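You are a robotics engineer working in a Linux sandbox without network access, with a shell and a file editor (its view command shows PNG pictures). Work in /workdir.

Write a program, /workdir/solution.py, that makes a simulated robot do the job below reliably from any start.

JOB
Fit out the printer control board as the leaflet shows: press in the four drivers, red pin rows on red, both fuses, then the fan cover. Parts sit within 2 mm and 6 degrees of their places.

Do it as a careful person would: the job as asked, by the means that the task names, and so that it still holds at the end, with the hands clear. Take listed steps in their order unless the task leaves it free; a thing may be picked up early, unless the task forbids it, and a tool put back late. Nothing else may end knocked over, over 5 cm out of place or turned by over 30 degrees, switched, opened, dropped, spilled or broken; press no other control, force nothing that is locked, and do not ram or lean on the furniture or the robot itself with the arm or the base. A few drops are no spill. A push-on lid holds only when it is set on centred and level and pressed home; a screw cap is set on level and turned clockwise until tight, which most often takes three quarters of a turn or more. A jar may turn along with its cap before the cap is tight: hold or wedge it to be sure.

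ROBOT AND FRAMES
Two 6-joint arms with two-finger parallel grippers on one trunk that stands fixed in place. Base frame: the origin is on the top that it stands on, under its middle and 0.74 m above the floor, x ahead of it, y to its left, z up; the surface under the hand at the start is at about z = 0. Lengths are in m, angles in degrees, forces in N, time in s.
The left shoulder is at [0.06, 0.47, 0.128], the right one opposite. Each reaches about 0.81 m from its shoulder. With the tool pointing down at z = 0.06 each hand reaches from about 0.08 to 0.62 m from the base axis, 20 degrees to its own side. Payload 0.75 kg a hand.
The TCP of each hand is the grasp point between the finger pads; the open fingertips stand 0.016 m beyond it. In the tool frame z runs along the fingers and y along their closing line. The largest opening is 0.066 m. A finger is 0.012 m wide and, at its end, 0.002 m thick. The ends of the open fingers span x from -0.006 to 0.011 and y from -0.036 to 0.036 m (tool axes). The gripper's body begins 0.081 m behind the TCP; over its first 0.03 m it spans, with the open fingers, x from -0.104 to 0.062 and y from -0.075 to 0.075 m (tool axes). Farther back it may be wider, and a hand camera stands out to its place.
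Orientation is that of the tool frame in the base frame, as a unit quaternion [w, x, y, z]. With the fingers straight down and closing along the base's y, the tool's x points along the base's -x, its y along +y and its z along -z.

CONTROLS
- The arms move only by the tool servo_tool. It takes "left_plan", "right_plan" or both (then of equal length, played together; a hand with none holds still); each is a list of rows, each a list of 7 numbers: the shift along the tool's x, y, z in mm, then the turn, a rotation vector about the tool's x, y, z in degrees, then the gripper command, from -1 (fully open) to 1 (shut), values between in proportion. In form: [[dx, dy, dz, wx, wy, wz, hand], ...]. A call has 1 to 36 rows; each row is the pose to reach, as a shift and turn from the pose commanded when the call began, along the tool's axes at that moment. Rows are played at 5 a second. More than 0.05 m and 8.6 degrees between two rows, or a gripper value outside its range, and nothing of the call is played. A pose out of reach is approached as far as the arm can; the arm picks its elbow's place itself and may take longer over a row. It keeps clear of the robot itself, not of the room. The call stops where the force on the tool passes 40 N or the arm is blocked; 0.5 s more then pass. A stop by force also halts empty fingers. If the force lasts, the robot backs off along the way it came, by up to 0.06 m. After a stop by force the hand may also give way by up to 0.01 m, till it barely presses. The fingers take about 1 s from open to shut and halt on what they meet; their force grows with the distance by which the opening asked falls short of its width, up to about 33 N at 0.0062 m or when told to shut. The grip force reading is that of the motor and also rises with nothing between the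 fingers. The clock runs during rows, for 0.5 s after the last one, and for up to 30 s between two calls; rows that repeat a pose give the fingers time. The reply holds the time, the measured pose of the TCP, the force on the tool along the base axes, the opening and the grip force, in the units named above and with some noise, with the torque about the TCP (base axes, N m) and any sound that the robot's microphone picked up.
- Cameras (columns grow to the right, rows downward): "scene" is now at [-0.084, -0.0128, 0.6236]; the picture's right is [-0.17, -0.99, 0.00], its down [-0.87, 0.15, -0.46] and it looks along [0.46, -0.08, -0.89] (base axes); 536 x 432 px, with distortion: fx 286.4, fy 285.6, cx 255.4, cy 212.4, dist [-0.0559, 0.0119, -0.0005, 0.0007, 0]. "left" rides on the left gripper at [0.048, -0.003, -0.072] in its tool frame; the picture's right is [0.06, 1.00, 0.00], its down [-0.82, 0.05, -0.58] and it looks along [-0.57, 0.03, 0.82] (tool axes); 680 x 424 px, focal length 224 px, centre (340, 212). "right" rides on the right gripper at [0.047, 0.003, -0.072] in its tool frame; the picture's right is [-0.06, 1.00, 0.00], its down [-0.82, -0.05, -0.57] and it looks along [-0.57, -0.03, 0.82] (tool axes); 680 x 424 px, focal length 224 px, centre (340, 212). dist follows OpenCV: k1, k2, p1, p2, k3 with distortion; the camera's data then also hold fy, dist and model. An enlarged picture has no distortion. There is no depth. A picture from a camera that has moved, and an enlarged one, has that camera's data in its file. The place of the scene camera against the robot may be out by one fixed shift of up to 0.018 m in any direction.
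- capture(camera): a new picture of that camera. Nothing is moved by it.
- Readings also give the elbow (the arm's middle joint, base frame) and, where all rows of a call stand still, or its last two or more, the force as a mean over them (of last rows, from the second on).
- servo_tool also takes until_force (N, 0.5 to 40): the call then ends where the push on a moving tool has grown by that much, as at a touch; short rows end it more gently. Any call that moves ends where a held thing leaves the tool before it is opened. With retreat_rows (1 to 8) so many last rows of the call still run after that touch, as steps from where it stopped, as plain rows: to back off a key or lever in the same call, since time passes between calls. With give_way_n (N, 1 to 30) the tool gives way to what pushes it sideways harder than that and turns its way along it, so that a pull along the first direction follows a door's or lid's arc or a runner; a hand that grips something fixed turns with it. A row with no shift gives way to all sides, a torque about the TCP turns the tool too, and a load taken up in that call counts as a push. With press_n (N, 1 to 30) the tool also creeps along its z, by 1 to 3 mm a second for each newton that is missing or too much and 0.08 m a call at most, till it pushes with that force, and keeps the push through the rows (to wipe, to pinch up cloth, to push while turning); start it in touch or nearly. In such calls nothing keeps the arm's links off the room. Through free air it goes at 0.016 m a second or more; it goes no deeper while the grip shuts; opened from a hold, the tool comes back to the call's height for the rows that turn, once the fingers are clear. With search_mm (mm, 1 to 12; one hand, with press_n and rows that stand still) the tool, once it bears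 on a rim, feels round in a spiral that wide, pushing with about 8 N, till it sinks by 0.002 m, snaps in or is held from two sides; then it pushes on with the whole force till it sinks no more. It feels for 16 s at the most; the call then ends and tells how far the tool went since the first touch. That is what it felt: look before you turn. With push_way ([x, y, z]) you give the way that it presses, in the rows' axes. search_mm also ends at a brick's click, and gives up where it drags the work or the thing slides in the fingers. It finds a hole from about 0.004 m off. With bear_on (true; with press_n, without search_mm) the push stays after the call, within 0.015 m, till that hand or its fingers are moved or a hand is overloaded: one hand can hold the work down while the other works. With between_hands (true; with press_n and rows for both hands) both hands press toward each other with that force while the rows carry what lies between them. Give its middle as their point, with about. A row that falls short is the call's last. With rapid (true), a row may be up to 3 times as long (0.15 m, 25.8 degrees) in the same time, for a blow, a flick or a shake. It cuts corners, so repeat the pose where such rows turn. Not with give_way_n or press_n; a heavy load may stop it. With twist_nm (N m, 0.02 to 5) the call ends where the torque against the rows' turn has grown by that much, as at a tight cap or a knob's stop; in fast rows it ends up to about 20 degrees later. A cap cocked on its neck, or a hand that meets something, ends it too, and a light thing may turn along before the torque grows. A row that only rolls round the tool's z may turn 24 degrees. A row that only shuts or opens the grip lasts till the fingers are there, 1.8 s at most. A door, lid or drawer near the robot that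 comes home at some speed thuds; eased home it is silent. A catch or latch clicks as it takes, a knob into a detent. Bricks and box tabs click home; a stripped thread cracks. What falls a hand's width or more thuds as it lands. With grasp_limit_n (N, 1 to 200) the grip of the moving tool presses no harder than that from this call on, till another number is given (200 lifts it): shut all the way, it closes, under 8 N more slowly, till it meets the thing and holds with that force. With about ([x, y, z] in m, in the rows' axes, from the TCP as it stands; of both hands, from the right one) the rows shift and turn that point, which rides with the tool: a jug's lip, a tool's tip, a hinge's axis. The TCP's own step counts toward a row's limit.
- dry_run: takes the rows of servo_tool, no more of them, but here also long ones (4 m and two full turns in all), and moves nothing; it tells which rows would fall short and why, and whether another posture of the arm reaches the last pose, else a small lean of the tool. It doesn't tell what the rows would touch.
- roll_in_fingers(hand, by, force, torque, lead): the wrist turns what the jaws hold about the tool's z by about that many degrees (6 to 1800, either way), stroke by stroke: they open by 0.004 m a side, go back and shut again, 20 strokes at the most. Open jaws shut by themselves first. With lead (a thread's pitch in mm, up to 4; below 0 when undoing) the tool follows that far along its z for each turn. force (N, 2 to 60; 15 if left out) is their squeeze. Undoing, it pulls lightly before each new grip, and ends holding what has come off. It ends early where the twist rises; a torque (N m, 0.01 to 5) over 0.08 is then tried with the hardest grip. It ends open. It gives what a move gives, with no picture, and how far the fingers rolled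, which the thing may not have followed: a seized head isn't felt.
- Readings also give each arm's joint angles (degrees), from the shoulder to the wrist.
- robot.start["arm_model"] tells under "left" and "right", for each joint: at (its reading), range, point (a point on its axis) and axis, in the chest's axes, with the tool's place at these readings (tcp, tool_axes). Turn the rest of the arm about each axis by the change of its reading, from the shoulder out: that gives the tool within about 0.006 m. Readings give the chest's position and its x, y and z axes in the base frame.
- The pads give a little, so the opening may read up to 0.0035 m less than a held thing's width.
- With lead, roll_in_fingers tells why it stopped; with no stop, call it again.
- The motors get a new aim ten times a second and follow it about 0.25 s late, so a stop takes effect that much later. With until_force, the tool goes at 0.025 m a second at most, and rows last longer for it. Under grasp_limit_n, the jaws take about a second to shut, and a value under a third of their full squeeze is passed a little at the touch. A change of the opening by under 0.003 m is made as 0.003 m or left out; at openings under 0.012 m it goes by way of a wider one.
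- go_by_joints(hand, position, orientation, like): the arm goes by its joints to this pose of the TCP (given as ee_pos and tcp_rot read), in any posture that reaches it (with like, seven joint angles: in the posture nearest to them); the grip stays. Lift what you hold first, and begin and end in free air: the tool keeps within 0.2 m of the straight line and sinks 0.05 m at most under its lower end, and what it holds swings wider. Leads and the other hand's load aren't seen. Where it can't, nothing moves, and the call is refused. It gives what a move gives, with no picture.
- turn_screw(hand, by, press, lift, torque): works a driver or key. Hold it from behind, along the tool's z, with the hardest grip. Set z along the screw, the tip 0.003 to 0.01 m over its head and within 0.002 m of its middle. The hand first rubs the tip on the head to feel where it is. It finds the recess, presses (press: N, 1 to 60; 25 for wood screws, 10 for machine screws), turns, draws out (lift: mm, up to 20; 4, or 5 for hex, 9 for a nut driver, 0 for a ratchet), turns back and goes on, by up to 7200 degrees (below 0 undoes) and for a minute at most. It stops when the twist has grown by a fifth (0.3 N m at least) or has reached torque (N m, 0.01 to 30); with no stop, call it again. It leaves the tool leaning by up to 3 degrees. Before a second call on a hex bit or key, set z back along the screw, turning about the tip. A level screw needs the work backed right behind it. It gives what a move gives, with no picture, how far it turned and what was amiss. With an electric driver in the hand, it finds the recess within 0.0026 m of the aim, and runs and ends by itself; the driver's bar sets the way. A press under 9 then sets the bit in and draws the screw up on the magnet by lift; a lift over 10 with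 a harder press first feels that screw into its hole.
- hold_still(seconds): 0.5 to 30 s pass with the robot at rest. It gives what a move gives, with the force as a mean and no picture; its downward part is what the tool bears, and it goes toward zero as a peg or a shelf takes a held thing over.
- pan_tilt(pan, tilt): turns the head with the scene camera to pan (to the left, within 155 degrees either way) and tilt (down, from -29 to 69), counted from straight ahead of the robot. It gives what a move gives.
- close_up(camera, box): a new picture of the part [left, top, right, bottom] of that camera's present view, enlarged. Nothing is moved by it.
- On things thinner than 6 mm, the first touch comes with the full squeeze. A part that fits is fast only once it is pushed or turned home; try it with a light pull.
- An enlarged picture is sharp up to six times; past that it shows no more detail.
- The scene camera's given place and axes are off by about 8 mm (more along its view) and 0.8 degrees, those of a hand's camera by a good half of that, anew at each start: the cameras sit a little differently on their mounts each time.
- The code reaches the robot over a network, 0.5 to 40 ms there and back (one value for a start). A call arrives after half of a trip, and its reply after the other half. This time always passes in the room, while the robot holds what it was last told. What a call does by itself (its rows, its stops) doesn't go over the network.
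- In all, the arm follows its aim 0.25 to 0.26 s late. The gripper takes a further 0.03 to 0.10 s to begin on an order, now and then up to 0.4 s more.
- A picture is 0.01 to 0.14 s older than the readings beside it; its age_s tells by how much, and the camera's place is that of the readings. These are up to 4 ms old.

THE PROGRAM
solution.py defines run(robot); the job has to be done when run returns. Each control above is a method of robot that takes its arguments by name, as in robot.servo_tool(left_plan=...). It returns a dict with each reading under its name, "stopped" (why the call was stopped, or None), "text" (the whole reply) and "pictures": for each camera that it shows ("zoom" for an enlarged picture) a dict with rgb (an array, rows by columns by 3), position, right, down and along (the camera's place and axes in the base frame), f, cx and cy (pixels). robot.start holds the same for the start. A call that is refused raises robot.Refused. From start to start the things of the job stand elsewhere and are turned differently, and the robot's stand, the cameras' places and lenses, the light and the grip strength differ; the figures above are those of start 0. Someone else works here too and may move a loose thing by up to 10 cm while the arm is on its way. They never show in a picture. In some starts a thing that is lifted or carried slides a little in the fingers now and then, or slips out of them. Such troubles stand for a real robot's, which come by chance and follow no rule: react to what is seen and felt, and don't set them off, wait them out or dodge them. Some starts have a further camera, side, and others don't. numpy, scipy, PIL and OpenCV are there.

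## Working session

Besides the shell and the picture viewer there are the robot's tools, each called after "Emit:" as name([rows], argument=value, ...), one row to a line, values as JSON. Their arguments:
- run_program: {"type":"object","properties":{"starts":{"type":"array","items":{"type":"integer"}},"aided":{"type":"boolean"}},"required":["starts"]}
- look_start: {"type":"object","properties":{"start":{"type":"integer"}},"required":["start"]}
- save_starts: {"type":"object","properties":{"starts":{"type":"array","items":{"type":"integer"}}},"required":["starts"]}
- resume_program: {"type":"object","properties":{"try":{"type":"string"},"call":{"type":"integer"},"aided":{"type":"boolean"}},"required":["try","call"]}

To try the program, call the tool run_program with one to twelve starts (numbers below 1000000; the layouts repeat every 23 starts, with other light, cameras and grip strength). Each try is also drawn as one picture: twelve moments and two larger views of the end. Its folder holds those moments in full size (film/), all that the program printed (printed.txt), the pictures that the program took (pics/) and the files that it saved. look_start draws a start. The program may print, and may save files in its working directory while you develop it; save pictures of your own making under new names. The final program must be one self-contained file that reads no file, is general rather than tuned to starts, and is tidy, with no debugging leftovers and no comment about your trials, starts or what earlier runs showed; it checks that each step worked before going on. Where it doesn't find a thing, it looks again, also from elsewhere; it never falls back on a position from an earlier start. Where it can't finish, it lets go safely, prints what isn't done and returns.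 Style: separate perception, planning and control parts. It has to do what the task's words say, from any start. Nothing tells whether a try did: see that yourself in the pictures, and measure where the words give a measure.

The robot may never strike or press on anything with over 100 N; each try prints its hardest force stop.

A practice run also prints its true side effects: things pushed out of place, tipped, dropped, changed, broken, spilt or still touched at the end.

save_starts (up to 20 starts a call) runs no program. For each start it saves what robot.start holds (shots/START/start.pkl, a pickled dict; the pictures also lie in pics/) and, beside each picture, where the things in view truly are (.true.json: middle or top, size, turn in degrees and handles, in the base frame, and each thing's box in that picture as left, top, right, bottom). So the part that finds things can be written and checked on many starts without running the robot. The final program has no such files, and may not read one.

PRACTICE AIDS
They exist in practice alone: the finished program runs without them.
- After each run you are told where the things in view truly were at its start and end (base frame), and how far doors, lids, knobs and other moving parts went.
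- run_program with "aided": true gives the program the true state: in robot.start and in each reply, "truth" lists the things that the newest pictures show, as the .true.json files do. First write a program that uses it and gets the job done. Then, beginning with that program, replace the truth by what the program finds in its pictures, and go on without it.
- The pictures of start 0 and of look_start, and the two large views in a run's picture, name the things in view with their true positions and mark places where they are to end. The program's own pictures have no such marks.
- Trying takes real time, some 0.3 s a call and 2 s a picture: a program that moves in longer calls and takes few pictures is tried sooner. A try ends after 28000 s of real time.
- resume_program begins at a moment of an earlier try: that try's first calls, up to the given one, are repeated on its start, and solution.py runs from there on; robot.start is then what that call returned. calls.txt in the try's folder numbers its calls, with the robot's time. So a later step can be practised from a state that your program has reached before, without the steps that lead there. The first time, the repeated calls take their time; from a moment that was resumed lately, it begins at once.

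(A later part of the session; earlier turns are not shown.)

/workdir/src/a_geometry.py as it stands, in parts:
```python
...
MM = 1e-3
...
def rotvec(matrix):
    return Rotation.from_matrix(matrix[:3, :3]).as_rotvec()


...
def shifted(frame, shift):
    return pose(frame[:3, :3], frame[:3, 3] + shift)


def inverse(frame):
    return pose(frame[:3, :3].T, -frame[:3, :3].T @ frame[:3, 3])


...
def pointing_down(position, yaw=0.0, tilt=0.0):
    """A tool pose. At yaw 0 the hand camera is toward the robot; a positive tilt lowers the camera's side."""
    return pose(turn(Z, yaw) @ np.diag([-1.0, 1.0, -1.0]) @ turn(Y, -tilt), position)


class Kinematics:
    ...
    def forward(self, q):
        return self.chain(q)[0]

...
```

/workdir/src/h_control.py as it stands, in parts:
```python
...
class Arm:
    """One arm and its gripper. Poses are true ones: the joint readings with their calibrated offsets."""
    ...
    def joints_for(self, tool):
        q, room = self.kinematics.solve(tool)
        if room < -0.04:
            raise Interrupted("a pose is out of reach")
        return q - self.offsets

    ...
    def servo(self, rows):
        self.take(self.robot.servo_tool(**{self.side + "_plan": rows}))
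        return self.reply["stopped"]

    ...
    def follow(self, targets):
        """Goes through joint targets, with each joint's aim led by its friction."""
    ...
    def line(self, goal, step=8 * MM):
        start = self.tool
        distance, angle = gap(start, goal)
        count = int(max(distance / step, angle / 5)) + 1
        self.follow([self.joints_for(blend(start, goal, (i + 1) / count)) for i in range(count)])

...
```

```bash
cd /workdir && cat src/e_scene.py && cat exp/common.py exp/full.py
```

```text
# ======================================================================================
# Perception: the parts and what else stands on the table
# ======================================================================================

UPRIGHT = belief(2, 6)      # how far off a part may be that has been put into its seat


DEBUG = []
@dataclass(eq=False)
class Thing:
    model: Model
    place: np.ndarray
    snapped: bool = False     # whether it was heard to go home

    @property
    def middle(self):
        return apply(self.place, self.model.shape.middle)

    @property
    def corners(self):
        return apply(self.place, self.model.shape.corners)


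def stands_in(thing, seat):
    """Whether a thing stands in a seat, the right way round, though maybe not yet home."""
    model, place = thing.model, inverse(seat) @ thing.place
    heading = abs(place[0, 0]) if model.symmetric else place[0, 0]
    return (np.linalg.norm(place[:2, 3]) < 2 * MM and place[2, 3] < model.lead_in
            and heading > math.cos(math.radians(14)) and angle_between(place[:3, 2], Z) < 14)


def patches(view, mask, joined):
    """For each patch of a mask: its spot on the table, its area (mm^2), its pixels and a window around it."""
    labels, _ = ndimage.label(cv2.dilate(mask.astype(np.uint8), np.ones((joined, joined))))
    for index, window in enumerate(ndimage.find_objects(labels), 1):
        window = tuple(slice(max(part.start - 10, 0), part.stop + 10) for part in window)
        own = (labels[window] == index) & mask[window]
        spot = view.on_plane((np.argwhere(own).mean(0) + [window[0].start, window[1].start])[::-1], 7 * MM)
        if -0.05 < spot[0] < 0.58 and abs(spot[1]) < 0.56:
            yield spot * [1, 1, 0], own.sum() * (apply(inverse(view.camera), spot)[2] / view.picture.f / MM) ** 2, own, window


def candidate_spots(view, explained):
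    """Patches that the explained blocks do not account for: (spot, whether it may be the cover, table around it)."""
    red, blue, green, purple, table = map(view.picture.likeness, ("red", "blue", "green", "purple", "table"))
    open_view = ~view.outline(np.vstack([explained, view.fingers]), 3)
    spots = []
    for spot, area, own, window in patches(view, (red + blue + green + purple > 0.5) & open_view, 7):
        if area > 14 and (area < 900 or red[window][own].mean() > 0.6):
            spots.append((spot, area >= 900, table[window][~own].mean()))
    for spot, area, own, window in patches(view, (table < 0.5) & open_view, 3):
        if 60 < area < 900 and all(np.linalg.norm(spot - other[0]) > 12 * MM for other in spots):
            spots.append((spot, False, table[window][~own].mean()))
    return sorted(spots, key=lambda entry: not entry[1])


def settled(model, place, camera):
    """The pose made exact by the knowledge that a part lies on the table, or at least not in it."""
    middle, rotation, rest = apply(place, model.shape.middle), place[:3, :3], model.nearest_rest(place)
    ray = middle - camera[:3, 3]
    low = apply(place, model.shape.corners)[:, 2].min()
    if angle_between(rest[2], place[2, :3]) < 6 and low < 0.8 * MM - 0.006 * ray[2]:
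        rotation = rest
    elif low > 0:
        return place
    height = -((model.shape.corners - model.shape.middle) @ rotation[2]).min()
    middle = middle + ray * np.clip((height - middle[2]) / ray[2], -0.04, 0.02)
    return pose(rotation, [*middle[:2], height] - rotation @ model.shape.middle)


def match_part(view, picture, model, places, leeway, prior=belief(20, 15)):
    """Fits a part near the best of some poses.

    Returns the area (mm^2) that matches its colours, the support of its edges and its pose in the base frame.
    """
    cell, reaches = (2 * MM, (8, 6, 4, 3, 2, 1.5, 1, 0.6)) if model.large else (0.8 * MM, (2.5, 2, 1.5, 1, 1, 0.6, 0.4))
    unseen = view.accounted(picture)
    ranked = scan(model.shape, [inverse(view.camera) @ place for place in places], picture, cell, leeway, unseen)
    starts = [view.camera @ place for score, place in ranked[:5] if score > 0.7 * ranked[0][0] > 0]
    matches = [(0.0, 0.0, None)]
    for start in starts + places[:len(places) < 10]:
        place = view.fit(model.shape, start, [picture], reaches, prior).place
        again = scan(model.shape, [place], picture, cell / 2, cell / 4, unseen)
        if again:
            matches.append((again[0][0], edge_support(model.shape, place, picture, view.hidden), view.camera @ place))
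    return max(matches, key=lambda match: max(match[0], 10) * match[1] ** 3)


def identify(view, spot, models, any_pose=False):
    """The part, of one of these models, that lies near a spot; or None."""
    large = models[0].large
    picture = view.enlarge(spot + Z * models[0].shape.radius / 3, 140 * MM if large else 28 * MM)
    pixel = (np.linalg.norm(view.camera[:3, 3] - spot) / picture.f / MM) ** 2
    found = []
    for model in models:
        if picture.likeness(model.colour).sum() * pixel < 30:
            continue
        rests = model.rests
        if any_pose:
            rests = rests + [align(up, Z) for up in itertools.product((-1, 0, 1), repeat=3) if np.abs(up).sum() > 1]
        places = [model.resting(rest, yaw, spot) for rest in rests for yaw in range(0, 360, 10 if large else 15)]
        area, support, place = match_part(view, picture, model, places, 70 * MM if large else 16 * MM)
        if DEBUG: DEBUG.append(f'{model.name[:2]}{model.name.split()[1][0]} {area:.0f} {support:.2f}')
        if area > (1200 if large else 35) and support > 0.5:
            if -16 * MM < apply(place, model.shape.corners)[:, 2].min() < 60 * MM:
                found.append((area * support, Thing(model, settled(model, place, view.camera))))
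    return max(found, key=lambda entry: entry[0])[1] if found else None


def track(view, model, guess, leeway, prior):
    """The pose of a part that is expected near a guess; or None."""
    middle = apply(guess, model.shape.middle)
    picture = view.enlarge(apply(guess, model.shape.corners), leeway)
    places = [pose(turn(Z, angle), middle) @ shifted(guess, -middle) for angle in (0, -10, 10, -20, 20)]
    _, support, place = match_part(view, picture, model, places, leeway, prior)
    return place if support > 0.52 else None


class Imprint:
    """The edges that a part showed as it was taken, laid on its shape. They tell how it has slid in the fingers."""

    def __init__(self, view, thing):
        """Also brings the thing's pose up to date, in case that the fingers have nudged it."""
        shape, picture = thing.model.shape, view.enlarge(thing.corners, 7 * MM)
        self.shape, self.random = shape, np.random.default_rng(0)
        lying = belief((1.0, 1.0, 0.7), (0.7, 0.7, 3.0), view.camera[:3, :3].T)
        fit = max((view.fit(shape, thing.place, [picture], reaches, lying)
                   for reaches in ((0.8, 0.5, 0.4), (4, 3, 2, 1.5, 1, 0.6, 0.4))), key=lambda fit: fit.quality * fit.count)
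        keep(view, shape, fit.place, picture, 'take')
        note('take', fit.quality, fit.count, (apply(view.camera @ fit.place, shape.middle) - thing.middle) * 1000, np.degrees(rotvec(view.camera @ fit.place @ inverse(thing.place))))
        if fit.quality > 0.45:
            thing.place = view.camera @ fit.place
        place, ways = inverse(view.camera) @ thing.place, picture.edges()
        clear = (np.linalg.norm(ways, axis=2) > 0.6) & view.outline(thing.corners, 3, picture)
        pixels = self.random.permutation(np.argwhere(clear & ~view.outline(view.fingers, 3, picture)))[:1500, ::-1]
        depths = np.min([shape.cast(place, picture.rays(pixels + step))[0]
                         for step in ((0, 0), (3, 0), (-3, 0), (0, 3), (0, -3))], axis=0)
        pixels, depths = pixels[np.isfinite(depths)], depths[np.isfinite(depths)]
        self.points = apply(inverse(place), picture.rays(pixels) * depths[:, None])
        self.ways = ways[pixels[:, 1], pixels[:, 0]]

    def locate(self, view, held):
        """The part's pose in the tool frame, last known as held, and the share of the edges that are found there."""
        picture = view.enlarge(apply(view.tool @ held, self.shape.corners), 7 * MM)
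        lens, points = inverse(view.eye.mount), apply(held, self.points) - TIP
        shown = np.flatnonzero(~view.hidden(apply(lens, points + TIP)))[:600]
        if len(shown) < 40:
            return held, 0.0
        points, ways = points[shown], self.ways[shown]
        usual = np.array([0.4 * MM, 0.3 * MM, 0.4 * MM, 0.004, 0.015, 0.01])
        sliding = usual * [10, 1, 10, 1, 7, 1]

        def agreement(motions, field):
            moved = points @ Rotation.from_rotvec(-motions[:, 3:]).as_matrix() + motions[:, None, :3] + TIP
            return np.sum(sample(field, picture.project(apply(lens, moved))) * ways, 2).sum(1) / np.sum(ways ** 2)

        def worth(motions, field):
            still, slid = (0.5 * np.sum((motions / spread) ** 2, 1) for spread in (usual, sliding))
            return 100 * agreement(motions, field) - np.minimum(still, 5 + slid)

        coarse, fine = picture.edges(4.0), picture.edges()
        wide = self.random.normal(0, sliding, (6000, 6)) * [1, 0, 1, 0, 1, 0]
        results = []
        for start in [np.zeros(6), *wide[np.argsort(-worth(wide, coarse))[:4]]]:
            motions = start + self.random.normal(0, usual, (300, 6))
            for _ in range(8):
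                best = motions[np.argsort(-worth(motions, fine))[:30]]
                motions = self.random.multivariate_normal(best[:10].mean(0), 1.5 * np.cov(best.T), 300)
            results.append(best.mean(0))
        motion = results[worth(np.array(results), fine).argmax()]
        return pose(rot(motion[3:]), TIP + motion[:3]) @ shifted(held, -TIP), float(agreement(motion[None], fine)[0])


class Relief:
    """How high things stand over the table, on a millimetre grid."""

    ORIGIN = np.array([-0.25, -0.75])
    SIZE = (1000, 1400)
    LEVELS = np.array([0, 3, 6, 9, 12, 16, 20, 26, 33, 41, 50, 60]) * MM
    SLOPE = 1.45      # what is taller than the top level is taken to rise like a leaflet on its stand,
    BACK = 0.46       # and beyond this x to go on rising to the back of the bench

    def __init__(self, heights):
        self.heights = heights
        self.fine = cv2.dilate(heights, cv2.getStructuringElement(cv2.MORPH_ELLIPSE, (5, 5)))
        self.coarse = cv2.dilate(heights, cv2.getStructuringElement(cv2.MORPH_ELLIPSE, (23, 23)))

    @classmethod
    def carve(cls, views, known):
        """Heights of all that is neither table nor known blocks: space is free where a view sees through it."""
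        free = np.zeros((len(cls.LEVELS),) + cls.SIZE, bool)
        for view in views:
            picture, world = view.picture, inverse(view.camera)
            through = (picture.likeness("table") > 0.5) & (picture.likeness("dark") < 0.9) | view.outline(known, 2)
            through &= ~view.outline(view.fingers, 2)
            through = cv2.morphologyEx(through.astype(np.uint8), cv2.MORPH_OPEN, np.ones((3, 3)))
            lens = np.array([[picture.f, 0, picture.centre[0]], [0, picture.f, picture.centre[1]], [0, 0, 1]])
            for seen, level in zip(free, cls.LEVELS):
                plane = np.column_stack([world[:3, 1] * MM, world[:3, 0] * MM, apply(world, [*cls.ORIGIN, level])])
                depth = np.add.outer(plane[2, 1] * np.arange(cls.SIZE[0]), plane[2, 0] * np.arange(cls.SIZE[1]) + plane[2, 2])
                seen |= (depth > 0.03) & (cv2.warpPerspective(through, lens @ plane, cls.SIZE[::-1],
                                                              flags=cv2.WARP_INVERSE_MAP | cv2.INTER_NEAREST) > 0)
        free[-1] = True
        covered = cv2.morphologyEx((~free[0]).astype(np.uint8), cv2.MORPH_OPEN, np.ones((4, 4)))
        heights = cls.LEVELS[free.argmax(0)] * covered
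        tall, run = heights == cls.LEVELS[-1], cv2.distanceTransform(covered, cv2.DIST_L2, 3)
        back = slice(int((cls.BACK - cls.ORIGIN[0]) / MM), None)
        tall[back] = np.maximum.accumulate(ndimage.binary_opening(tall[back], np.ones((9, 9))))
        run[back] = np.maximum(run[back], np.cumsum(tall[back], axis=0))
        return np.where(tall, np.clip(cls.SLOPE * run * MM, cls.LEVELS[-1], 0.28), heights).astype(np.float32)

    @classmethod
    def raised(cls, heights, blocks):
        """A relief of these heights with blocks (corners in the base frame) added."""
        layer = np.zeros_like(heights)
        for corners in sorted(np.reshape(blocks, (-1, 8, 3)), key=lambda corners: corners[:, 2].max()):
            fill_outline(layer, (corners[:, :2] - cls.ORIGIN)[:, ::-1] / MM, float(corners[:, 2].max()))
        return cls(np.maximum(heights, layer))

    @classmethod
    def under(cls, points, layer):
        cells = np.clip(np.round((points[..., :2] - cls.ORIGIN) / MM).astype(int), 0, np.array(cls.SIZE) - 1)
        return layer[cells[..., 0], cells[..., 1]]


class Scene:
    """The board, the parts that are loose or seated, and the heights of everything else."""

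    def __init__(self, board, pillars):
        self.board, self.pillars = board, pillars
        self.loose, self.seated = [], []
        self.doubtful = []
        self.clutter = np.zeros(Relief.SIZE, np.float32)

    def blocks(self, without=()):
        things = [thing.corners for thing in self.loose + self.seated if thing not in without]
        return np.vstack([apply(self.board, BOARD.corners), self.pillars] + things)

    def relief(self, without=()):
        return Relief.raised(self.clutter, self.blocks(without))

    def bench_edge(self, side):
        """How far to one side the bench was seen to reach; a wall may stand beyond."""
        spots = np.stack(np.meshgrid(np.arange(0.25, 0.45, 0.01), side * np.arange(0.45, 0.64, 0.005)), axis=-1)
        bare = (Relief.under(spots, self.clutter) == 0).mean(1) > 0.4
        return 0.45 + 0.005 * int(np.cumprod(bare).sum())

    def of(self, model):
        return [thing for thing in self.loose if thing.model is model]

    def over_board(self, point, margin):
        return bool(np.all(np.abs(apply(inverse(self.board), point)[:2]) < BOARD.corners[:, :2].max(0) + margin))

    def screened(self, view):
        """A view that knows of the board and of what is seated on it."""
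        for shape, place in [(BOARD, self.board)] + [(thing.model.shape, thing.place) for thing in self.seated]:
            view = view.past(shape, place)
        return view

    def doubts(self, large):
        """The doubtful spots of the table that no known part accounts for, the most promising first."""
        groups = []
        for spot, _, table in (entry for entry in self.doubtful if entry[1] == large):
            near = [group for group in groups if np.linalg.norm(group[0] - spot) < (50 if large else 14) * MM]
            if near:
                near[0][1] += table
            elif all(np.linalg.norm(thing.corners - spot, axis=1).min() > 10 * MM for thing in self.loose):
                groups.append([spot, table])
        return [spot for spot, _ in sorted(groups, key=lambda group: -group[1])
                if spot[0] < Relief.BACK or Relief.under(spot, self.clutter) <= Relief.LEVELS[-1] + MM]

    def board_spots(self, large):
        """Spots that cover the board, at the heights where a fallen part comes to rest."""
        grid = [(0, 0, 22)] if large else itertools.product((-45, -15, 15, 45), (-75, -45, -15, 15, 45, 75), [12])
        return list(apply(self.board, np.array(list(grid)) * MM))

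    def missing(self):
        models = [model for _, model, _ in STEPS]
        for thing in self.loose + self.seated:
            models.remove(thing.model)
        return list(dict.fromkeys(models))

    def examine(self, view, spot, large, any_pose=False):
        """Takes in the missing part that lies near a spot, if one does."""
        models = [model for model in self.missing() if model.large == large]
        thing = identify(self.screened(view), spot, models, any_pose) if models else None
        if thing is None or any(np.linalg.norm(thing.middle - other.middle) < 8 * MM
                                for other in self.loose + self.seated if other.model.large == large):
            return False
        self.loose.append(thing)
        return True

    def examine_seats(self, view, large):
        """Takes in the missing parts of a size that stand in their seats."""
        for _, model, seat in STEPS[len(self.seated):]:
            if model.large == large and model in self.missing():
                place = track(self.screened(view), model, shifted(self.board @ seat, Z * 1.5 * MM), 4 * MM, UPRIGHT)
                if place is not None and stands_in(Thing(model, place), self.board @ seat):
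                    self.loose.append(Thing(model, place))

    def take_in(self, view):
        """Identifies the things that a view shows well and that lie free; the rest is noted as doubtful."""
        for spot, large, table in candidate_spots(view, self.blocks()):
            if any(np.linalg.norm(thing.corners - spot, axis=1).min() < 8 * MM for thing in self.loose):
                continue
            around = spot + (70 * MM if large else 12 * MM) * np.array([X, Y, -X, -Y, 0 * Z])
            near = np.linalg.norm((spot - view.camera[:3, 3])[:2]) < 0.25
            if not (near and table > 0.3 and view.pixels(around)[1].all() and self.examine(view, spot, large)):
                self.doubtful.append((spot, large, table))


import pickle, time
np.set_printoptions(precision=2,suppress=True,linewidth=200)
down=pointing_down
def draw(shape,place,pic,im=None,col=(0,255,0),hidden=None):
    if im is None: im=np.clip(pic.rgb[:,:,::-1]*170,0,255).astype(np.uint8).copy()
    e=visible_edges(shape,place,pic,hidden)
    if len(e.index):
        _,px,n=edge_lines(shape,place,pic,e.index)
        for p,nn in zip(px,n):
            t=np.array([nn[1],-nn[0]])*2
            cv2.line(im,tuple(((p-t)*16).astype(int)),tuple(((p+t)*16).astype(int)),col,1,cv2.LINE_AA,4)
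    return im
def label(im,text):
    cv2.putText(im,text,(3,18),0,0.55,(0,255,255),2); return im
def show_relief(scene,name):
    h=scene.relief().heights[200:850,250:1150][::-1,::-1]
    im=cv2.applyColorMap(np.clip(h*4000,0,255).astype(np.uint8),cv2.COLORMAP_TURBO); im[h==0]=0
    for t in scene.loose:
        u=1149-(t.middle[1]+0.75)*1000; v=849-(t.middle[0]+0.25)*1000
        cv2.putText(im,t.model.name[:2]+t.model.name.split()[1][0].upper(),(int(u)+12,int(v)),0,0.5,(255,255,255),1)
    cv2.imwrite(name,im)
def tell(t): return f"{t.model.name[:2]}{t.model.name.split()[1][0].upper()}({t.middle[0]*1000:.0f},{t.middle[1]*1000:.0f},{t.middle[2]*1000:.1f};{math.degrees(math.atan2(t.place[1,0],t.place[0,0])):.0f},{angle_between(t.place[:3,2],Z):.0f})"
def tellm(m):
    if m is None: return 'no plan'
    g=m.grasp(); tl=lambda T: round(math.copysign(angle_between(T[:3,2],-Z),-T[2,0]))
    return f"{m.arm.side} grip{m.grasps.grip.axis} tilt {tl(m.thing.place@g)}->{tl(m.end@g)} to {'SEAT' if m.seating else tell(Thing(m.thing.model,m.end))} cost {m.cost:.2f}"
LOG=[]
def _hook(name):
    real=globals()[name]
    def wrapped(view,*a,**k):
        shots=[]; enl=view.enlarge
        def keep(*x): shots.append(enl(*x)); return shots[-1]
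        view.enlarge=keep
        try: r=real(view,*a,**k)
        finally: del view.enlarge
        p=shots[0]; plain=lambda v: v.name if isinstance(v,Model) else [plain(x) for x in v] if isinstance(v,list) else v
        LOG.append(dict(name=name,t=view.eye.arm.reply['t'],args=[plain(x) for x in a],kw=k,camera=view.camera,mount=view.eye.mount,opening=view.eye.arm.opening,white=view.eye.white,
            jpg=cv2.imencode('.png',np.round(p.rgb*view.eye.white).astype(np.uint8))[1],f=p.f,centre=p.centre,held=[(([m.name for _,m,_ in STEPS if m.shape is s]+['board'])[0],T) for s,T in view.screens[1:]],
            result=(r.model.name,r.place) if isinstance(r,Thing) else (view.camera@r.place if isinstance(r,Fit) else r)))
        return r
    globals()[name]=wrapped
def hooks():
    for n in ('identify','track','sight_board'): _hook(n)
def dump(): pickle.dump(LOG,open('log.pkl','wb'))
def note(*a): print(*[round(x,3) if isinstance(x,float) else x for x in a],file=open('notes.txt','a'))
def snap(j,arm,name,at=None,border=0.02):
    v=j.eyes[arm].look(); p=v.enlarge(at if at is not None else apply(v.tool,TIP),border)
    cv2.imwrite(name+'.png',label(np.clip(p.rgb[:,:,::-1]*170,0,255).astype(np.uint8).copy(),name))
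def save_scene(j,name='scene.pkl'):
    sc=j.scene
    pickle.dump(dict(board=sc.board,pillars=sc.pillars,clutter=sc.clutter.astype(np.float16),loose=[(t.model.name,t.place) for t in sc.loose],seated=[(t.model.name,t.place) for t in sc.seated],
        arms=[(a.side,a.offsets,a.elbow_room) for a in j.arms],start={k:v for k,v in j.robot.start.items() if k!='pictures'}),open(name,'wb'))
def keep(view,shape,place,pic,name):
    t=view.eye.arm.reply['t']
    cv2.imwrite(f'{name}{t:04.0f}.jpg',label(draw(shape,place,pic,hidden=view.hidden),f'{name} {t:.0f}'))
_run=run
MOVES=[]
_servo=Arm.servo
def _logged(self,rows):
    r=_servo(self,rows); MOVES.append((self.reply['t'],self.side,len(rows),self.q.copy(),None if self.aim is None else self.aim.copy(),self.force.copy(),self.opening,self.tool[:3,3].copy(),self.reply.get('heard'),r)); return r
Arm.servo=_logged
def run(robot):
    hooks()
    try: _run(robot)
    finally: dump(); pickle.dump(MOVES,open('moves.pkl','wb'))
```

```bash
cd /workdir && cat src/c_models.py && cat tools/mv.py && sed -n 25,46p runs/036_start1/notes.txt | cut -c1-260
```

```text
# ======================================================================================
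# Perception: what the things look like (mm)
# ======================================================================================

def span(middle, half):
    return middle - half, middle + half


TIP = np.array([3.4, 0.0, 16.0]) * MM     # the middle of the fingers' end, in the tool frame


def finger_blocks(opening, grown=0.0):
    """The two fingers in the tool frame."""
    half, g = opening / MM / 2, grown
    blocks = []
    for s in (-1, 1):
        tip, knuckle, root = ((s * (half - g), s * (half + thick + g)) for thick in (0.64, 17.3, 22.0))
        blocks.append(("finger", (-0.5 - g, 9.35 + g), tip, (16 + g, -24), (-7.5 - g, 17.7 + g), knuckle))
        blocks.append(("finger?", (-7.5 - g, 17.7 + g), knuckle, (-24, -56), (-14 - g, 25 + g), root))
        blocks.append(("finger?", (-10, 23), (s * (half + 4), s * (half + 60)), (-36, -54), (-45, 40), None))
    return blocks


def driver_blocks(colour):
    """Pin rows along x, the red one at +y; z = 0 is where the headers sit on the socket."""
    length = span(0, 10.17)
    blocks = [(colour, length, span(0, 7.6), (2.5, 4.07)), ("dark?", span(0, 6.8), span(0, 3.6), (4.07, 15.5))]
    blocks += [(colour, span(0, 7.0), span(y, 0.6), (4.07, 16.0)) for y in (-4.2, -1.4, 1.4, 4.2)]
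    for stripe, s in (("red", 1), ("blue", -1)):
        blocks += [(stripe, length, (s * 5.2, s * 7.6), heights) for heights in ((0, 2.5), (4.07, 5.3))]
        blocks += [("gold", span((i - 3.5) * 2.54, 0.45), span(s * 6.35, 0.45), (-6.0, 0)) for i in range(8)]
    return blocks


def fuse_blocks(colour):
    """Blades side by side along y; z = 0 is where the body sits on the socket."""
    blocks = [(colour, span(0, 2.0), span(0, 9.0), (0, 10.25)), (colour, span(0, 2.55), span(0, 9.55), (10.25, 12.2))]
    for s in (1, -1):
        blocks.append(("metal", span(0, 0.45), (s * 1.95, s * 7.25), (-5.25, 0)))
        blocks.append(("metal", span(0, 0.45), (s * 1.95, s * 7.25), (-5.25, -6.5), span(0, 0.2), (s * 2.65, s * 6.55)))
    return blocks


def cover_blocks():
    """A bridge along y with the fan on top; z = 0 is the underside of its feet."""
    width = span(0, 24.0)
    blocks = [("red", width, span(0, 88.0), (44, 48)), ("dark", span(0, 20), span(0, 20), (48, 58))]
    for y in (-83, 83):
        blocks += [("red", width, span(y, 5.0), (16, 44)), ("red", width, span(y, 6.5), (0, 16))]
    return blocks


DRIVER_SOCKETS = [(18.0, y, 19.1) for y in (48, 16, -16, -48)]
FUSE_SOCKETS = [(-34.0, y, 19.0) for y in (45, 5)]
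COVER_SEAT = (18.0, 0.0, 3.5)


def board_blocks():
    """The origin is on the table under the middle of the base plate; the fuse sockets are toward -x."""
    pcb = 10.6
    blocks = [("metal", span(0, 61.7), span(0, 93.7), (0, 3.5)), ("dark", span(0, 51.8), span(0, 74.75), (9.0, pcb)),
              ("green", (-49.9, -40.1), (-64.0, -46.1), (pcb, 21.3)), ("dark?", span(-28, 4), (-64, -47), (pcb, 22))]
    for (x, y, top), label in zip(DRIVER_SOCKETS, ("white", "white", "purple", "green")):
        blocks += [(label, (-9.6, 1.6), span(y, 9.1), (pcb, pcb + 0.02)),
                   ("white", (42.15, 48.05), span(y, 6.2), (pcb, 17.3)),
                   ("dark?", span(x, 12.4), span(y, 7.24), (pcb, top - 1.3))]
        for stripe, s in (("red", 1), ("blue", -1)):
            rail = (y + s * 7.25, y + s * 9.9)
            blocks += [(stripe, span(x, 10.1), rail, (top - 1.2, top), span(x, 10.1), (y + s * 8.0, y + s * 9.9)),
                       (stripe + "?", span(x, 10.1), rail, (pcb, top - 1.2)),
                       ("dark?", (x + s * 10.1, x + s * 12.4), span(y, 9.9), (pcb, top))]
    blocks += [("dark", span(x, 4.1), span(y, 10.85), (pcb, top)) for x, y, top in FUSE_SOCKETS]
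    return blocks + [("metal?", span(COVER_SEAT[0], 3), span(y, 3), (3.5, 15.8)) for y in (-83, 83)]


BOARD = Shape(board_blocks(), 3.0)


def robot_blocks(shoulders):
    """The corners, in the base frame, of the camera's mast and of the arms' bases. Each is a stack of round pillars."""
    pillars = [((0, 0), radius, top) for radius, top in ((50, 15), (40, 50), (24, 800))]
    pillars += [(shoulder, radius, top) for shoulder in shoulders for radius, top in ((104, 25), (72, 85), (52, 170))]
    return np.vstack([apply(pose(turn(Z, yaw), [*spot[:2], 0]),
                            np.array(Shape.block_corners(span(0, radius), span(0, 0.42 * radius), (0, top))) * MM)
                      for spot, radius, top in pillars for yaw in (0, 45, 90, 135)])


@dataclass(frozen=True)
class Grip:
    """Two opposite faces to pinch (mm): normal axis (0 or 1), distance, the opening with which to come,
    the faces' extent, and how low the fingers may go."""
    axis: int
    width: float
    opening: float
    across: tuple
    heights: tuple
    lowest: float = -99.0


@dataclass(eq=False)
class Model:
    """A sort of part. rests are the ways it lies on a table; from each of its landings it settles safely into one."""
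    name: str
    colour: str
    shape: Shape
    rests: list
    landings: list
    grips: list
    symmetric: bool     # the same when turned half round
    lead_in: float      # how far above its seat it first meets the board
    catch: float        # how far above its seat it is safely in, and only a firm push takes it farther

    @property
    def large(self):
        return self.shape.radius > 40 * MM

    def resting(self, rest, yaw, spot):
        """Its pose when it lies with its middle over a spot of a level surface."""
        rotation = turn(Z, yaw) @ rest
        return pose(rotation, [*(spot - rotation @ self.shape.middle)[:2],
                               spot[2] - (self.shape.corners @ rotation[2]).min()])

    def nearest_rest(self, place):
        """The orientation into which it sinks from a pose, on a level surface."""
        rest = max(self.rests, key=lambda rest: rest[2] @ place[2, :3])
        return align(place[:3, :3] @ rest[2], Z) @ place[:3, :3]


def driver(colour):
    rests = [np.eye(3), turn(X, -105), turn(X, 105), turn(Y, 105), turn(Y, -105), turn(X, 180)]
    grips = [Grip(0, 14.0, 27, span(0, 4.8), (5.0, 16.0), 5.8), Grip(1, 9.6, 22, span(0, 7.0), (6.0, 16.0), 6.8)]
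    landings = [turn(X, angle) for angle in (14, -14, 105, -105)]
    shape = Shape(driver_blocks(colour), 0.7)
    return Model(colour + " driver", colour, shape, rests, landings, grips, False, 6 * MM, 3 * MM)


def fuse(colour):
    rests = [turn(Y, 87), turn(Y, -87), turn(X, 87), turn(X, 180)]
    grips = [Grip(1, 18.0, 28, span(0, 2.0), (0.0, 10.0)), Grip(0, 4.0, 15, span(0, 8.0), (0.0, 10.0))]
    shape = Shape(fuse_blocks(colour), 0.7)
    return Model(colour + " fuse", colour, shape, rests, rests[:2], grips, True, 6.5 * MM, 4.4 * MM)


def cover():
    rests = [np.eye(3), turn(Y, 90), turn(Y, -90), turn(Y, 180)]
    grips = [Grip(1, 40.0, 53, span(0, 14.0), (48.0, 58.0), 49.0), Grip(0, 48.0, 61, span(0, 8.0), (44.0, 48.0))]
    return Model("fan cover", "red", Shape(cover_blocks(), 2.5), rests, rests[:3], grips, True, 12.5 * MM, 2.5 * MM)


WHITE_DRIVER, PURPLE_DRIVER, GREEN_DRIVER = driver("white"), driver("purple"), driver("green")
RED_FUSE, BLUE_FUSE = fuse("red"), fuse("blue")
COVER = cover()

# The leaflet's steps: what goes where on the board
STEPS = [(label, model, pose(None, np.array(seat) * MM)) for label, model, seat in zip(
    ("driver X", "driver Y", "driver Z", "driver E", "10 A fuse", "15 A fuse", "fan cover"),
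    (WHITE_DRIVER, WHITE_DRIVER, PURPLE_DRIVER, GREEN_DRIVER, RED_FUSE, BLUE_FUSE, COVER),
    DRIVER_SOCKETS + FUSE_SOCKETS + [COVER_SEAT])]
import pickle,sys,glob,numpy as np
np.set_printoptions(precision=2,suppress=True,linewidth=200)
M=pickle.load(open(glob.glob(f'/workdir/runs/{sys.argv[1]}*/moves.pkl')[0],'rb')); a,b=float(sys.argv[2]),float(sys.argv[3]); prev=None
for t,side,n,q,aim,f,op,p,heard,st in M:
    if a<=t<=b: print(f'{t:.1f} {side[0]} n{n} tcp',(p*1000).round(1),'dq',np.degrees(q-prev).round(2) if prev is not None else np.degrees(q).round(),'F',f,op,heard or '',(st or '')[:50]); prev=q
board 0.69 318 [-0.05 -0.38 -0.32] [0.06 0.07 0.02]
insert [0. 0. 0.] 0.187 [-0.04  0.54  5.01] [-0.03  0.67  4.99] [-1.17 -0.56  1.43] None
board 0.88 638 [-0.4  -0.26 -0.51] [ 0.11 -0.26  0.03]
stands [-0.15  0.22  1.57] [-0.17 -0.04 -0.86]
press [1.05, 0.76, -0.05, -0.14, -0.24] 16 True [ 2.  -3.  20.6] [ 0.1   0.3  -0.24]
after [-0.12  0.2   0.59] [-0.03 -0.07 -0.89]
DONE driver X 296.1
whD(168,-348,7.5;148,105) right grip0 tilt -7->-7 to whD(120,-260,7.5;-140,105) cost 3.77
again 1.385 0.09
take 0.788 389 [ 0.04 -0.34 -0.01] [ 0.1  -0.04  0.04]
pick miss [ 0.37  0.79 -0.01] opening 0.013
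held 0.013 0.857 [-2.76 -0.17 -0.99] [-0.03  3.45  0.29]
held 0.013 0.859 [-0.08  0.    0.07] [0.01 0.16 0.1 ]
down [ 2.   -0.19  0.69]
whD(122,-260,7.5;-140,105) right grip0 tilt -37->54 to whD(120,-140,12.3;20,14) cost 2.42
again 0.906 0.413
PICK STALLED [ 17.09   8.21 -27.19]
whD(121,-259,7.5;-140,105) right grip0 tilt 53->-38 to whD(120,-140,12.3;40,14) cost 2.98
again 0.872 2.147
PICK STALLED [-85.76 -26.99 -79.61]
whD(122,-259,7.5;-143,105) right grip0 tilt 3->3 to whD(120,-140,7.5;0,105) cost 3.55
again 0.541 2.241
```

```bash
cd /workdir && ls runs/036_start1 | head -40; python3 tools/mv.py 036_start1 325 385; grep -n "" runs/036_start1/calls.txt | sed -n '1,3p'; awk '{print}' runs/036_start1/calls.txt | wc -l
```

```text
calls.txt
film
film.png
log.pkl
moves.pkl
notes.txt
pics
printed.txt
seat0250.jpg
seat0254.jpg
seat0278.jpg
solution.py
take0157.jpg
take0200.jpg
take0242.jpg
take0314.jpg
325.0 r n17 tcp [331.4 -17.9  96.5] dq [60. 37. 59.  0. 82. 62.] F [ -7.3 -11.7  -3.1] 0.0657  
326.1 r n1 tcp [331.3 -18.3  97.6] dq [-0.02 -0.01 -0.19  0.02  0.33 -0.01] F [-1.3 -2.4 -1.7] 0.0657  
327.8 r n2 tcp [331.1 -17.8  97.4] dq [ 0.03 -0.03  0.09  0.04 -0.2   0.01] F [-0.9 -1.  -0.3] 0.0  
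329.7 r n7 tcp [332.  -16.8  59.6] dq [ 0.02  1.37  4.89 -0.13 -6.84  0.34] F [2.  1.7 2.8] 0.0  
330.4 r n1 tcp [331.7 -17.2  56.4] dq [-0.01  0.35 -0.02  0.01  0.03 -0.01] F [-5.2 -8.7 -0.9] 0.0  
331.1 r n1 tcp [331.6 -17.4  55. ] dq [-0.01  0.15 -0.    0.02  0.01 -0.01] F [-4.5 -6.8  0.3] 0.0  
331.8 r n1 tcp [331.2 -17.9  52.7] dq [ 0.    0.26 -0.03  0.02  0.14 -0.  ] F [-5.9 -9.1 -0.8] 0.0  
332.5 r n1 tcp [331.1 -17.9  51.9] dq [ 0.02  0.11 -0.05 -0.02  0.04  0.01] F [-2.2 -3.8  2.6] 0.0  
333.2 r n1 tcp [331.5 -17.4  51.9] dq [-0.03 -0.    0.01  0.04 -0.2  -0.02] F [1.  2.3 7.6] 0.0  
333.9 r n1 tcp [331.2 -17.9  51.6] dq [ 0.02  0.05 -0.01 -0.05  0.17  0.01] F [ -5.1 -10.5   3.9] 0.0  
334.6 r n1 tcp [331.1 -18.   51.4] dq [-0.01  0.01  0.01  0.04  0.01 -0.01] F [ 3.3  4.4 12.3] 0.0  
335.3 r n1 tcp [330.9 -18.6  50.4] dq [-0.   -0.03  0.24 -0.03 -0.13  0.  ] F [ 1.   1.6 12.2] 0.0 snap 
336.0 r n1 tcp [330.9 -18.6  50.4] dq [ 0.01 -0.07  0.13 -0.02 -0.17  0.01] F [ 1.4  2.2 16.8] 0.0  
336.7 r n1 tcp [330.8 -18.6  50.3] dq [ 0.06 -0.04  0.09 -0.15 -0.09  0.05] F [ 4.4  9.7 21.4] 0.0  
337.8 r n3 tcp [330.6 -18.8  50.8] dq [-0.02 -0.03 -0.05  0.08  0.16  0.03] F [ 0.8  1.6 -0.2] 0.0  
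339.9 r n8 tcp [330.5 -19.1  95.7] dq [-0.02 -1.91 -5.32  0.04  7.34 -0.01] F [-0.3 -0.2 -3.9] 0.0  
340.6 r n1 tcp [330.6 -18.5  95.8] dq [-0.    0.01 -0.03  0.08 -0.11 -0.01] F [4.6 8.7 2.3] 0.0  
342.3 r n2 tcp [329.7 -19.3  96. ] dq [ 0.04 -0.02  0.02  0.01  0.3   0.02] F [-3.2 -5.3 -1.9] 0.066  
353.5 r n34 tcp [ 438.7 -191.5   61.4] dq [ -19.66  -24.97   55.11  -19.84  -61.99 -209.66] F [ 6.1  5.7 -2. ] 0.066  
354.4 r n1 tcp [ 438.6 -191.2   61.4] dq [ 0.   -0.03  0.07  0.09 -0.17 -0.02] F [ 1.5  0.4 -1. ] 0.066  
355.9 r n2 tcp [ 438.5 -191.8   61.4] dq [ 0.03  0.01 -0.08 -0.17  0.32  0.12] F [ 0.8 -1.4 -2.1] 0.0271  
357.8 r n7 tcp [ 441.3 -191.3   22.2] dq [-0.26  5.14  1.88 -8.62 -7.02  8.99] F [1.9 2.7 4. ] 0.0271  
358.7 r n1 tcp [ 441.2 -191.8   22.1] dq [ 0.17 -0.01  0.07 -1.63  0.21  1.85] F [-0.4  0.   0.2] 0.0271  
359.4 r n1 tcp [ 442.  -191.7   22.6] dq [ 0.   -0.01 -0.   -0.87 -0.13  0.95] F [-0.2 -0.4 -0.4] 0.0271  
360.1 r n1 tcp [ 442.7 -192.    21.8] dq [ 0.    0.15  0.06 -1.4  -0.21  1.49] F [-0.5  0.7  2. ] 0.0271  
360.9 r n1 tcp [ 441.3 -191.9   19. ] dq [ 0.    0.29 -0.01  1.29  0.03 -1.5 ] F [-2.1 -2.5  1.6] 0.0271  
361.6 r n1 tcp [ 440.5 -191.6   17.2] dq [ 0.03  0.22 -0.03  0.61  0.01 -0.5 ] F [-2.4 -0.8  2.4] 0.0271  
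362.3 r n1 tcp [ 441.  -192.3   15.3] dq [-0.02  0.29 -0.03 -0.9  -0.03  0.81] F [-1.9 -2.3  1.6] 0.0271  
363.1 r n1 tcp [ 440.9 -192.1   15.2] dq [-0.    0.01  0.    0.12 -0.04 -0.09] F [2.1 1.2 0.3] 0.0271  
364.4 r n2 tcp [ 440.9 -192.2   15.3] dq [-0.01 -0.03  0.02 -0.    0.   -0.  ] F [ 0.4 -0.4  0.7] 0.0132  
366.5 r n8 tcp [ 440.4 -192.6   59.8] dq [  0.06  -5.69  -2.12  10.04   7.17 -10.45] F [-0.3 -1.  -5.5] 0.0132  
373.1 r n26 tcp [ 290.2 -340.    74.6] dq [-49.15 -11.95  30.45  84.55  47.18   5.32] F [2.2 0.8 4.2] 0.0132  
375.8 r n7 tcp [ 293.5 -340.2   35.9] dq [  0.16   8.27   1.27   4.62  -5.1  -11.07] F [ 2.7 -1.3  3.8] 0.0132  
376.6 r n1 tcp [ 292.2 -340.1   34. ] dq [ 0.01  0.47  0.03 -0.11  0.01  0.01] F [-3.6  1.2  2. ] 0.0132  
377.3 r n1 tcp [ 291.3 -340.    31.9] dq [ 0.03  0.55 -0.05 -0.11 -0.03  0.36] F [-2.9 -0.5  2.1] 0.0132  
378.0 r n1 tcp [ 290.7 -339.6   29.6] dq [ 0.02  0.73 -0.01  0.23  0.   -0.54] F [-1.9  0.1  2.9] 0.0132  
378.7 r n1 tcp [ 290.4 -339.6   28.9] dq [ 0.    0.19 -0.03 -0.07  0.01  0.04] F [-1.6  0.2  3.3] 0.0132  
379.4 r n1 tcp [ 289.4 -339.7   27.5] dq [-0.03  0.34  0.03 -0.13 -0.    0.21] F [-1.9 -0.6  4.4] 0.0132  
380.1 r n1 tcp [ 289.5 -339.6   27.3] dq [-0.2   0.42 -0.05  0.21  0.36 -0.23] F [-2.2  0.4  7.3] 0.0132  
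380.8 r n1 tcp [ 289.4 -339.6   27.4] dq [ 0.02 -0.07 -0.   -0.04 -0.01  0.12] F [ 0.1  0.3 -0.1] 0.0132  
381.9 r n2 tcp [ 289.3 -339.7   27.4] dq [-0.03  0.    0.02 -0.04  0.01 -0.03] F [ 0.1 -1.  -2.6] 0.0271  
384.8 r n12 tcp [ 289.9 -340.    73.4] dq [  0.07 -10.7   -1.17  -4.61   4.61  11.67] F [-1.5  0.6 -5.4] 0.0271  
1:1 0.7 s go_by_joints
2:2 1.5 s servo_tool
3:3 2.4 s servo_tool
723
```

```bash
cd /workdir && sed -i "s#glob.glob(f'/workdir/runs/{sys.argv\[1\]}\*/moves.pkl')\[0\]#sorted(glob.glob(f'/workdir/runs/{sys.argv[1]}*/moves.pkl'),key=len)[0]#" tools/mv.py && python3 tools/mv.py 036_start1 328 385
```

```text
328.4 r n1 tcp [ 129.  -268.7   16.1] dq [ 73.  -9. 146.  -3.  44. -57.] F [-1.6 -6.6 17.5] 0.0127  
329.1 r n1 tcp [ 129.1 -268.7   16.1] dq [-0.11 -0.   -0.    0.12 -0.01 -0.25] F [-2.2 -1.6  6.2] 0.013  
331.1 r n2 tcp [ 129.4 -268.8   16.2] dq [-0.17  0.02 -0.04  0.16  0.05 -0.35] F [-0.1  0.1  0.1] 0.027  
334.0 r n12 tcp [ 130.1 -267.9   61.2] dq [ 0.02 -7.44 -4.19  0.34 11.35 -0.59] F [ 0.5 -0.6 -5. ] 0.027  
334.7 r n1 tcp [ 129.9 -267.8   61.3] dq [-0.08  0.02 -0.05  0.19  0.07 -0.2 ] F [-1.  -1.7 -0.7] 0.027  
336.5 r n2 tcp [ 130.3 -267.8   61.4] dq [ 0.04  0.   -0.02 -0.18  0.01  0.12] F [ 1.6  1.7 -1.1] 0.0659  
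346.4 r n29 tcp [ 133.1 -274.5   60.5] dq [-38.94  -0.39  10.68  48.23   1.84 110.22] F [ 3.9  3.3 -1.6] 0.0659  
347.4 r n1 tcp [ 133.1 -274.5   60.5] dq [0. 0. 0. 0. 0. 0.] F [-0.5  0.4 -1.7] 0.0659  
348.7 r n2 tcp [ 133.2 -274.5   60.6] dq [-0.03  0.01 -0.03 -0.01  0.05 -0.  ] F [-0.8  0.5 -1.7] 0.027  
350.6 r n8 tcp [ 134.9 -271.9   27.7] dq [ 0.67  7.22  2.71  6.19 -8.19 -9.29] F [ 2.  -1.   3.1] 0.027  
351.4 r n1 tcp [ 136.9 -271.3   31.9] dq [-0.11 -1.09 -0.36 -0.76  0.51  0.19] F [ 0.2  0.1 -5.6] 0.027  
352.2 r n1 tcp [ 139.1 -270.7   36.6] dq [-0.35 -1.3  -0.1  -0.15  0.4  -0.12] F [-1.6  1.3 -6.6] 0.027  
352.9 r n1 tcp [ 140.9 -268.7   40.8] dq [ 0.25 -1.08 -0.31 -0.25  0.11  0.56] F [-0.4  0.1 -5.2] 0.027  
353.7 r n1 tcp [ 143.8 -267.2   45.6] dq [ 0.05 -1.23 -0.38 -0.43  0.13  0.3 ] F [ 1.   0.4 -4.8] 0.027  
354.4 r n1 tcp [ 140.1 -270.7   46.8] dq [-0.31 -0.04 -0.29 -1.51  1.85  1.86] F [-2.1 -0.5 -3.2] 0.027  
355.2 r n1 tcp [ 140.3 -270.7   46.8] dq [-0.02  0.04 -0.05 -0.06  0.03  0.21] F [-1.5 -2.4 -1.4] 0.027  
355.9 r n1 tcp [ 137.9 -273.4   50.6] dq [-0.17 -1.02 -0.21 -1.41  1.55  1.81] F [-1.1  1.  -6.3] 0.027  
358.8 r n12 tcp [ 137.7 -272.9  103.5] dq [-0.   -9.42 -5.65 -5.92 11.28 11.77] F [ 0.3  1.2 -6.5] 0.027  
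359.5 r n1 tcp [ 135.8 -273.4  107.9] dq [-0.01 -0.2  -0.69 -0.33  1.68  1.3 ] F [ 0.3  1.3 -5.7] 0.027  
361.1 r n2 tcp [ 135.4 -273.7  108.7] dq [-0.09 -0.08 -0.08 -0.05  0.34  0.  ] F [-0.5  1.3 -5.9] 0.0659  
370.9 r n29 tcp [ 131.2 -272.9   69. ] dq [ -10.97   16.44    6.56   14.86    0.91 -206.56] F [0.6 0.5 3.6] 0.0659  
371.9 r n1 tcp [ 129.2 -274.8   72.6] dq [-0.27 -0.94 -0.   -0.74  1.1   1.57] F [-0.3  0.3 -6.3] 0.0659  
373.4 r n2 tcp [ 129.6 -275.    73.4] dq [-0.18 -0.1  -0.06 -0.04  0.23  0.01] F [-1.9  0.8 -3.9] 0.027  
375.2 r n9 tcp [ 131.7 -273.5   53. ] dq [ 0.03  4.48  1.57  3.05 -4.62 -6.51] F [1.6 0.  4.1] 0.027  
376.1 r n2 tcp [ 144.4 -269.    72.9] dq [ 0.38 -5.98 -2.09 -1.69  0.91  1.86] F [-0.9  0.  -6.1] 0.027  
376.8 r n1 tcp [ 151.9 -267.9   87.3] dq [-0.78 -5.4   0.19  0.42 -0.41 -0.52] F [ 5.3  2.9 -0.7] 0.027  
377.6 r n1 tcp [ 155.9 -266.3  100.9] dq [-0.03 -4.78  0.01  0.28 -0.35 -0.15] F [ 2.5 -0.4 -3. ] 0.027  
378.3 r n1 tcp [ 157.8 -264.8  112.9] dq [ 0.05 -3.84 -0.04  0.34 -0.07 -0.98] F [ 0.9  1.2 -4.8] 0.027  
379.2 r n2 tcp [ 155.7 -267.   133.8] dq [-0.44 -1.45 -3.84 -3.45  6.2   7.38] F [ 0.5  0.9 -5.2] 0.027  
379.9 r n1 tcp [ 155.6 -268.6  158.8] dq [-0.51 -1.6  -4.22 -2.09  5.95  6.3 ] F [ 0.3  1.2 -4.5] 0.027  
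382.9 r n12 tcp [ 158.9 -268.7  234. ] dq [ -0.42  -3.35 -12.75  -1.62  12.56  12.97] F [ 1.   1.1 -5.2] 0.027  
383.6 r n1 tcp [ 161.8 -268.5  261.4] dq [-0.09  0.89 -5.77 -0.    4.74  4.34] F [-4.4 -1.8 -4.4] 0.027  
384.9 r n2 tcp [ 162.  -268.5  262.7] dq [-0.02  0.13 -0.32  0.03  0.3   0.2 ] F [-5.3 -0.8 -3.1] 0.0659  
```

```bash
cd /workdir && grep -n " 34[6-9]\.\| 350\." runs/036_start1/calls.txt; cat exp/e5.py; cat build.sh; cat src/a_geometry.py | sed -n '85,160p'
```

```text
276:276 346.4 s servo_tool
277:277 346.4 s capture
278:278 346.4 s close_up
279:279 347.4 s servo_tool
280:280 348.7 s servo_tool
281:281 350.6 s servo_tool
def run(robot):
    hooks()
    try: run2(robot)
    finally: dump()
def run2(robot):
    j=Job(robot); j.calibrate(); j.survey(); sc=j.scene
    print('missing',[m.name for m in sc.missing()],' '.join(tell(t) for t in sc.loose))
    for label_,model,seat in [STEPS[0],STEPS[4],STEPS[6]]:
        print(label_, j.arms[0].reply['t'])
        print(j.fit(model,seat))
#!/bin/bash
cd /workdir
if [ $# -eq 0 ]; then cat src/[a-y]_*.py > solution.py; else cat src/[a-y]_*.py exp/common.py "$@" > solution.py; fi
python3 -m py_compile solution.py && wc -l solution.py
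    x = unit(np.cross(y, z))
    return np.column_stack([x, np.cross(z, x), z])


def pointing_down(position, yaw=0.0, tilt=0.0):
    """A tool pose. At yaw 0 the hand camera is toward the robot; a positive tilt lowers the camera's side."""
    return pose(turn(Z, yaw) @ np.diag([-1.0, 1.0, -1.0]) @ turn(Y, -tilt), position)


class Kinematics:
    """One arm: waist, shoulder, elbow, forearm roll, wrist pitch and wrist roll."""

    USED = [0, 1, 3, 4, 5, 6]

    def __init__(self, model, chest):
        points = np.array(model["point"])[self.USED] + chest
        axes = np.array(model["axis"])[self.USED]
        tcp = np.array(model["tcp"]) + chest
        self.shoulder = points[1]
        self.upper, self.fore, self.tool = (np.linalg.norm(a - b) for a, b in (
            (points[2], points[1]), (points[4], points[2]), (tcp, points[4])))
        self.signs = np.sign([axes[0, 2], 1, 1, axes[3] @ (points[4] - points[2]), 1, axes[5] @ (tcp - points[4])])
        at = self.from_reading(model["at"])
        outward = np.array([math.cos(at[0]), math.sin(at[0]), 0])
        self.crank = math.atan2((points[2] - points[1]) @ outward, points[2, 2] - points[1, 2]) - at[1]
        self.limits = np.sort(np.radians(np.array(model["range"])[self.USED]) * self.signs[:, None], axis=1)

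    def from_reading(self, degrees):
        return np.radians(np.array(degrees)[self.USED]) * self.signs

    def to_reading(self, q):
        return np.insert(np.degrees(q * self.signs), 2, 0.0).tolist()

    def chain(self, q):
        """The tool's pose, with a point on each joint's axis and the axes."""
        waist = rot(Z * q[0])
        elbow = self.shoulder + self.upper * (waist @ rot(Y * (q[1] + self.crank)))[:, 2]
        fore = waist @ rot(Y * (q[1] + q[2]))
        wrist = elbow + self.fore * fore[:, 2]
        rolled = fore @ rot(Z * q[3])
        tool = rolled @ rot(Y * q[4]) @ rot(Z * q[5])
        points = np.array([self.shoulder, self.shoulder, elbow, wrist, wrist, wrist])
        axes = np.array([Z, waist[:, 1], waist[:, 1], fore[:, 2], rolled[:, 1], tool[:, 2]])
        return pose(tool, wrist + self.tool * tool[:, 2]), points, axes

    def forward(self, q):
        return self.chain(q)[0]

    def jacobian(self, q):
        tool, points, axes = self.chain(q)
        return np.vstack([np.cross(axes, tool[:3, 3] - points).T, axes.T])

    def refine(self, q, tool):
        """The joint angles near q that give a tool pose."""
        now = self.forward(q)
        miss = np.concatenate([tool[:3, 3] - now[:3, 3], rotvec(tool @ inverse(now))])
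        weights = np.array([12.0, 12.0, 12.0, 1.0, 1.0, 1.0])
        jacobian = self.jacobian(q) * weights[:, None]
        return q + np.linalg.solve(jacobian.T @ jacobian + np.eye(6), jacobian.T @ (weights * miss))

    def solve(self, tools):
        """Joint angles (elbow up, wrist bent) for one tool pose or many, and the room left to the nearest limit."""
        reach = tools[..., :3, 3] - self.tool * tools[..., :3, 2] - self.shoulder
        bend = np.arccos(np.clip((np.sum(reach ** 2, -1) - self.upper ** 2 - self.fore ** 2)
                                 / (2 * self.upper * self.fore), -1, 1))
        lean = np.arctan2(np.hypot(reach[..., 0], reach[..., 1]), reach[..., 2]) - np.arctan2(
            self.fore * np.sin(bend), self.upper + self.fore * np.cos(bend))
        heading = np.arctan2(reach[..., 1], reach[..., 0])
        c, s, down, up = np.cos(heading), np.sin(heading), np.sin(lean + bend), np.cos(lean + bend)
        fore = np.stack([c * up, s * up, -down, -s, c, 0 * c, c * down, s * down, up], -1)
        rest = fore.reshape(c.shape + (3, 3)) @ tools[..., :3, :3]
        pitch = np.arccos(np.clip(rest[..., 2, 2], -1, 1))
        q = np.stack([heading, lean - self.crank, bend + self.crank, np.arctan2(rest[..., 1, 2], rest[..., 0, 2]),
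                      pitch, np.arctan2(rest[..., 2, 1], -rest[..., 2, 0])], -1)
        room = np.minimum(q - self.limits[:, 0], self.limits[:, 1] - q).min(-1)
        return q, np.minimum(room, np.minimum(bend - 0.3, pitch - 0.15))
```

```bash
cd /workdir && cat > exp/dry.py <<'EOF'
def run(robot):
    arm=Arm(robot,'right'); other=Arm(robot,'left')
    other.follow([other.joints_for(pointing_down([0.27,0.42,0.2]))])
    q0=np.radians([73-39,-9-7.8,146+6.5,-3+48.5,44+13,-57+110])
    T=arm.kinematics.forward(q0); print(T)
    arm.follow([arm.joints_for(shifted(T,Z*0.08))])
    arm.line(T)
    print(arm.reply['text'])
    origin=inverse(arm.kinematics.forward(arm.aim))
    rows=[]
    for k in range(1,10):
        s=origin@shifted(T,-Z*0.005*k); rows.append([*(s[:3,3]/MM).tolist(),*np.degrees(rotvec(s)).tolist(),-1])
    r=robot.dry_run(right_plan=rows); print({k:v for k,v in r.items() if k!='pictures'})
    arm.line(shifted(T,-Z*0.04))
    print({k:v for k,v in arm.reply.items() if k!='pictures'})
    print(np.degrees(arm.q-arm.aim))
    arm.servo([[0,0,0,0,0,0,-1]]); print(arm.reply['text'],np.degrees(arm.q-arm.aim))
EOF
./build.sh exp/dry.py
```

```text
2064 solution.py
```

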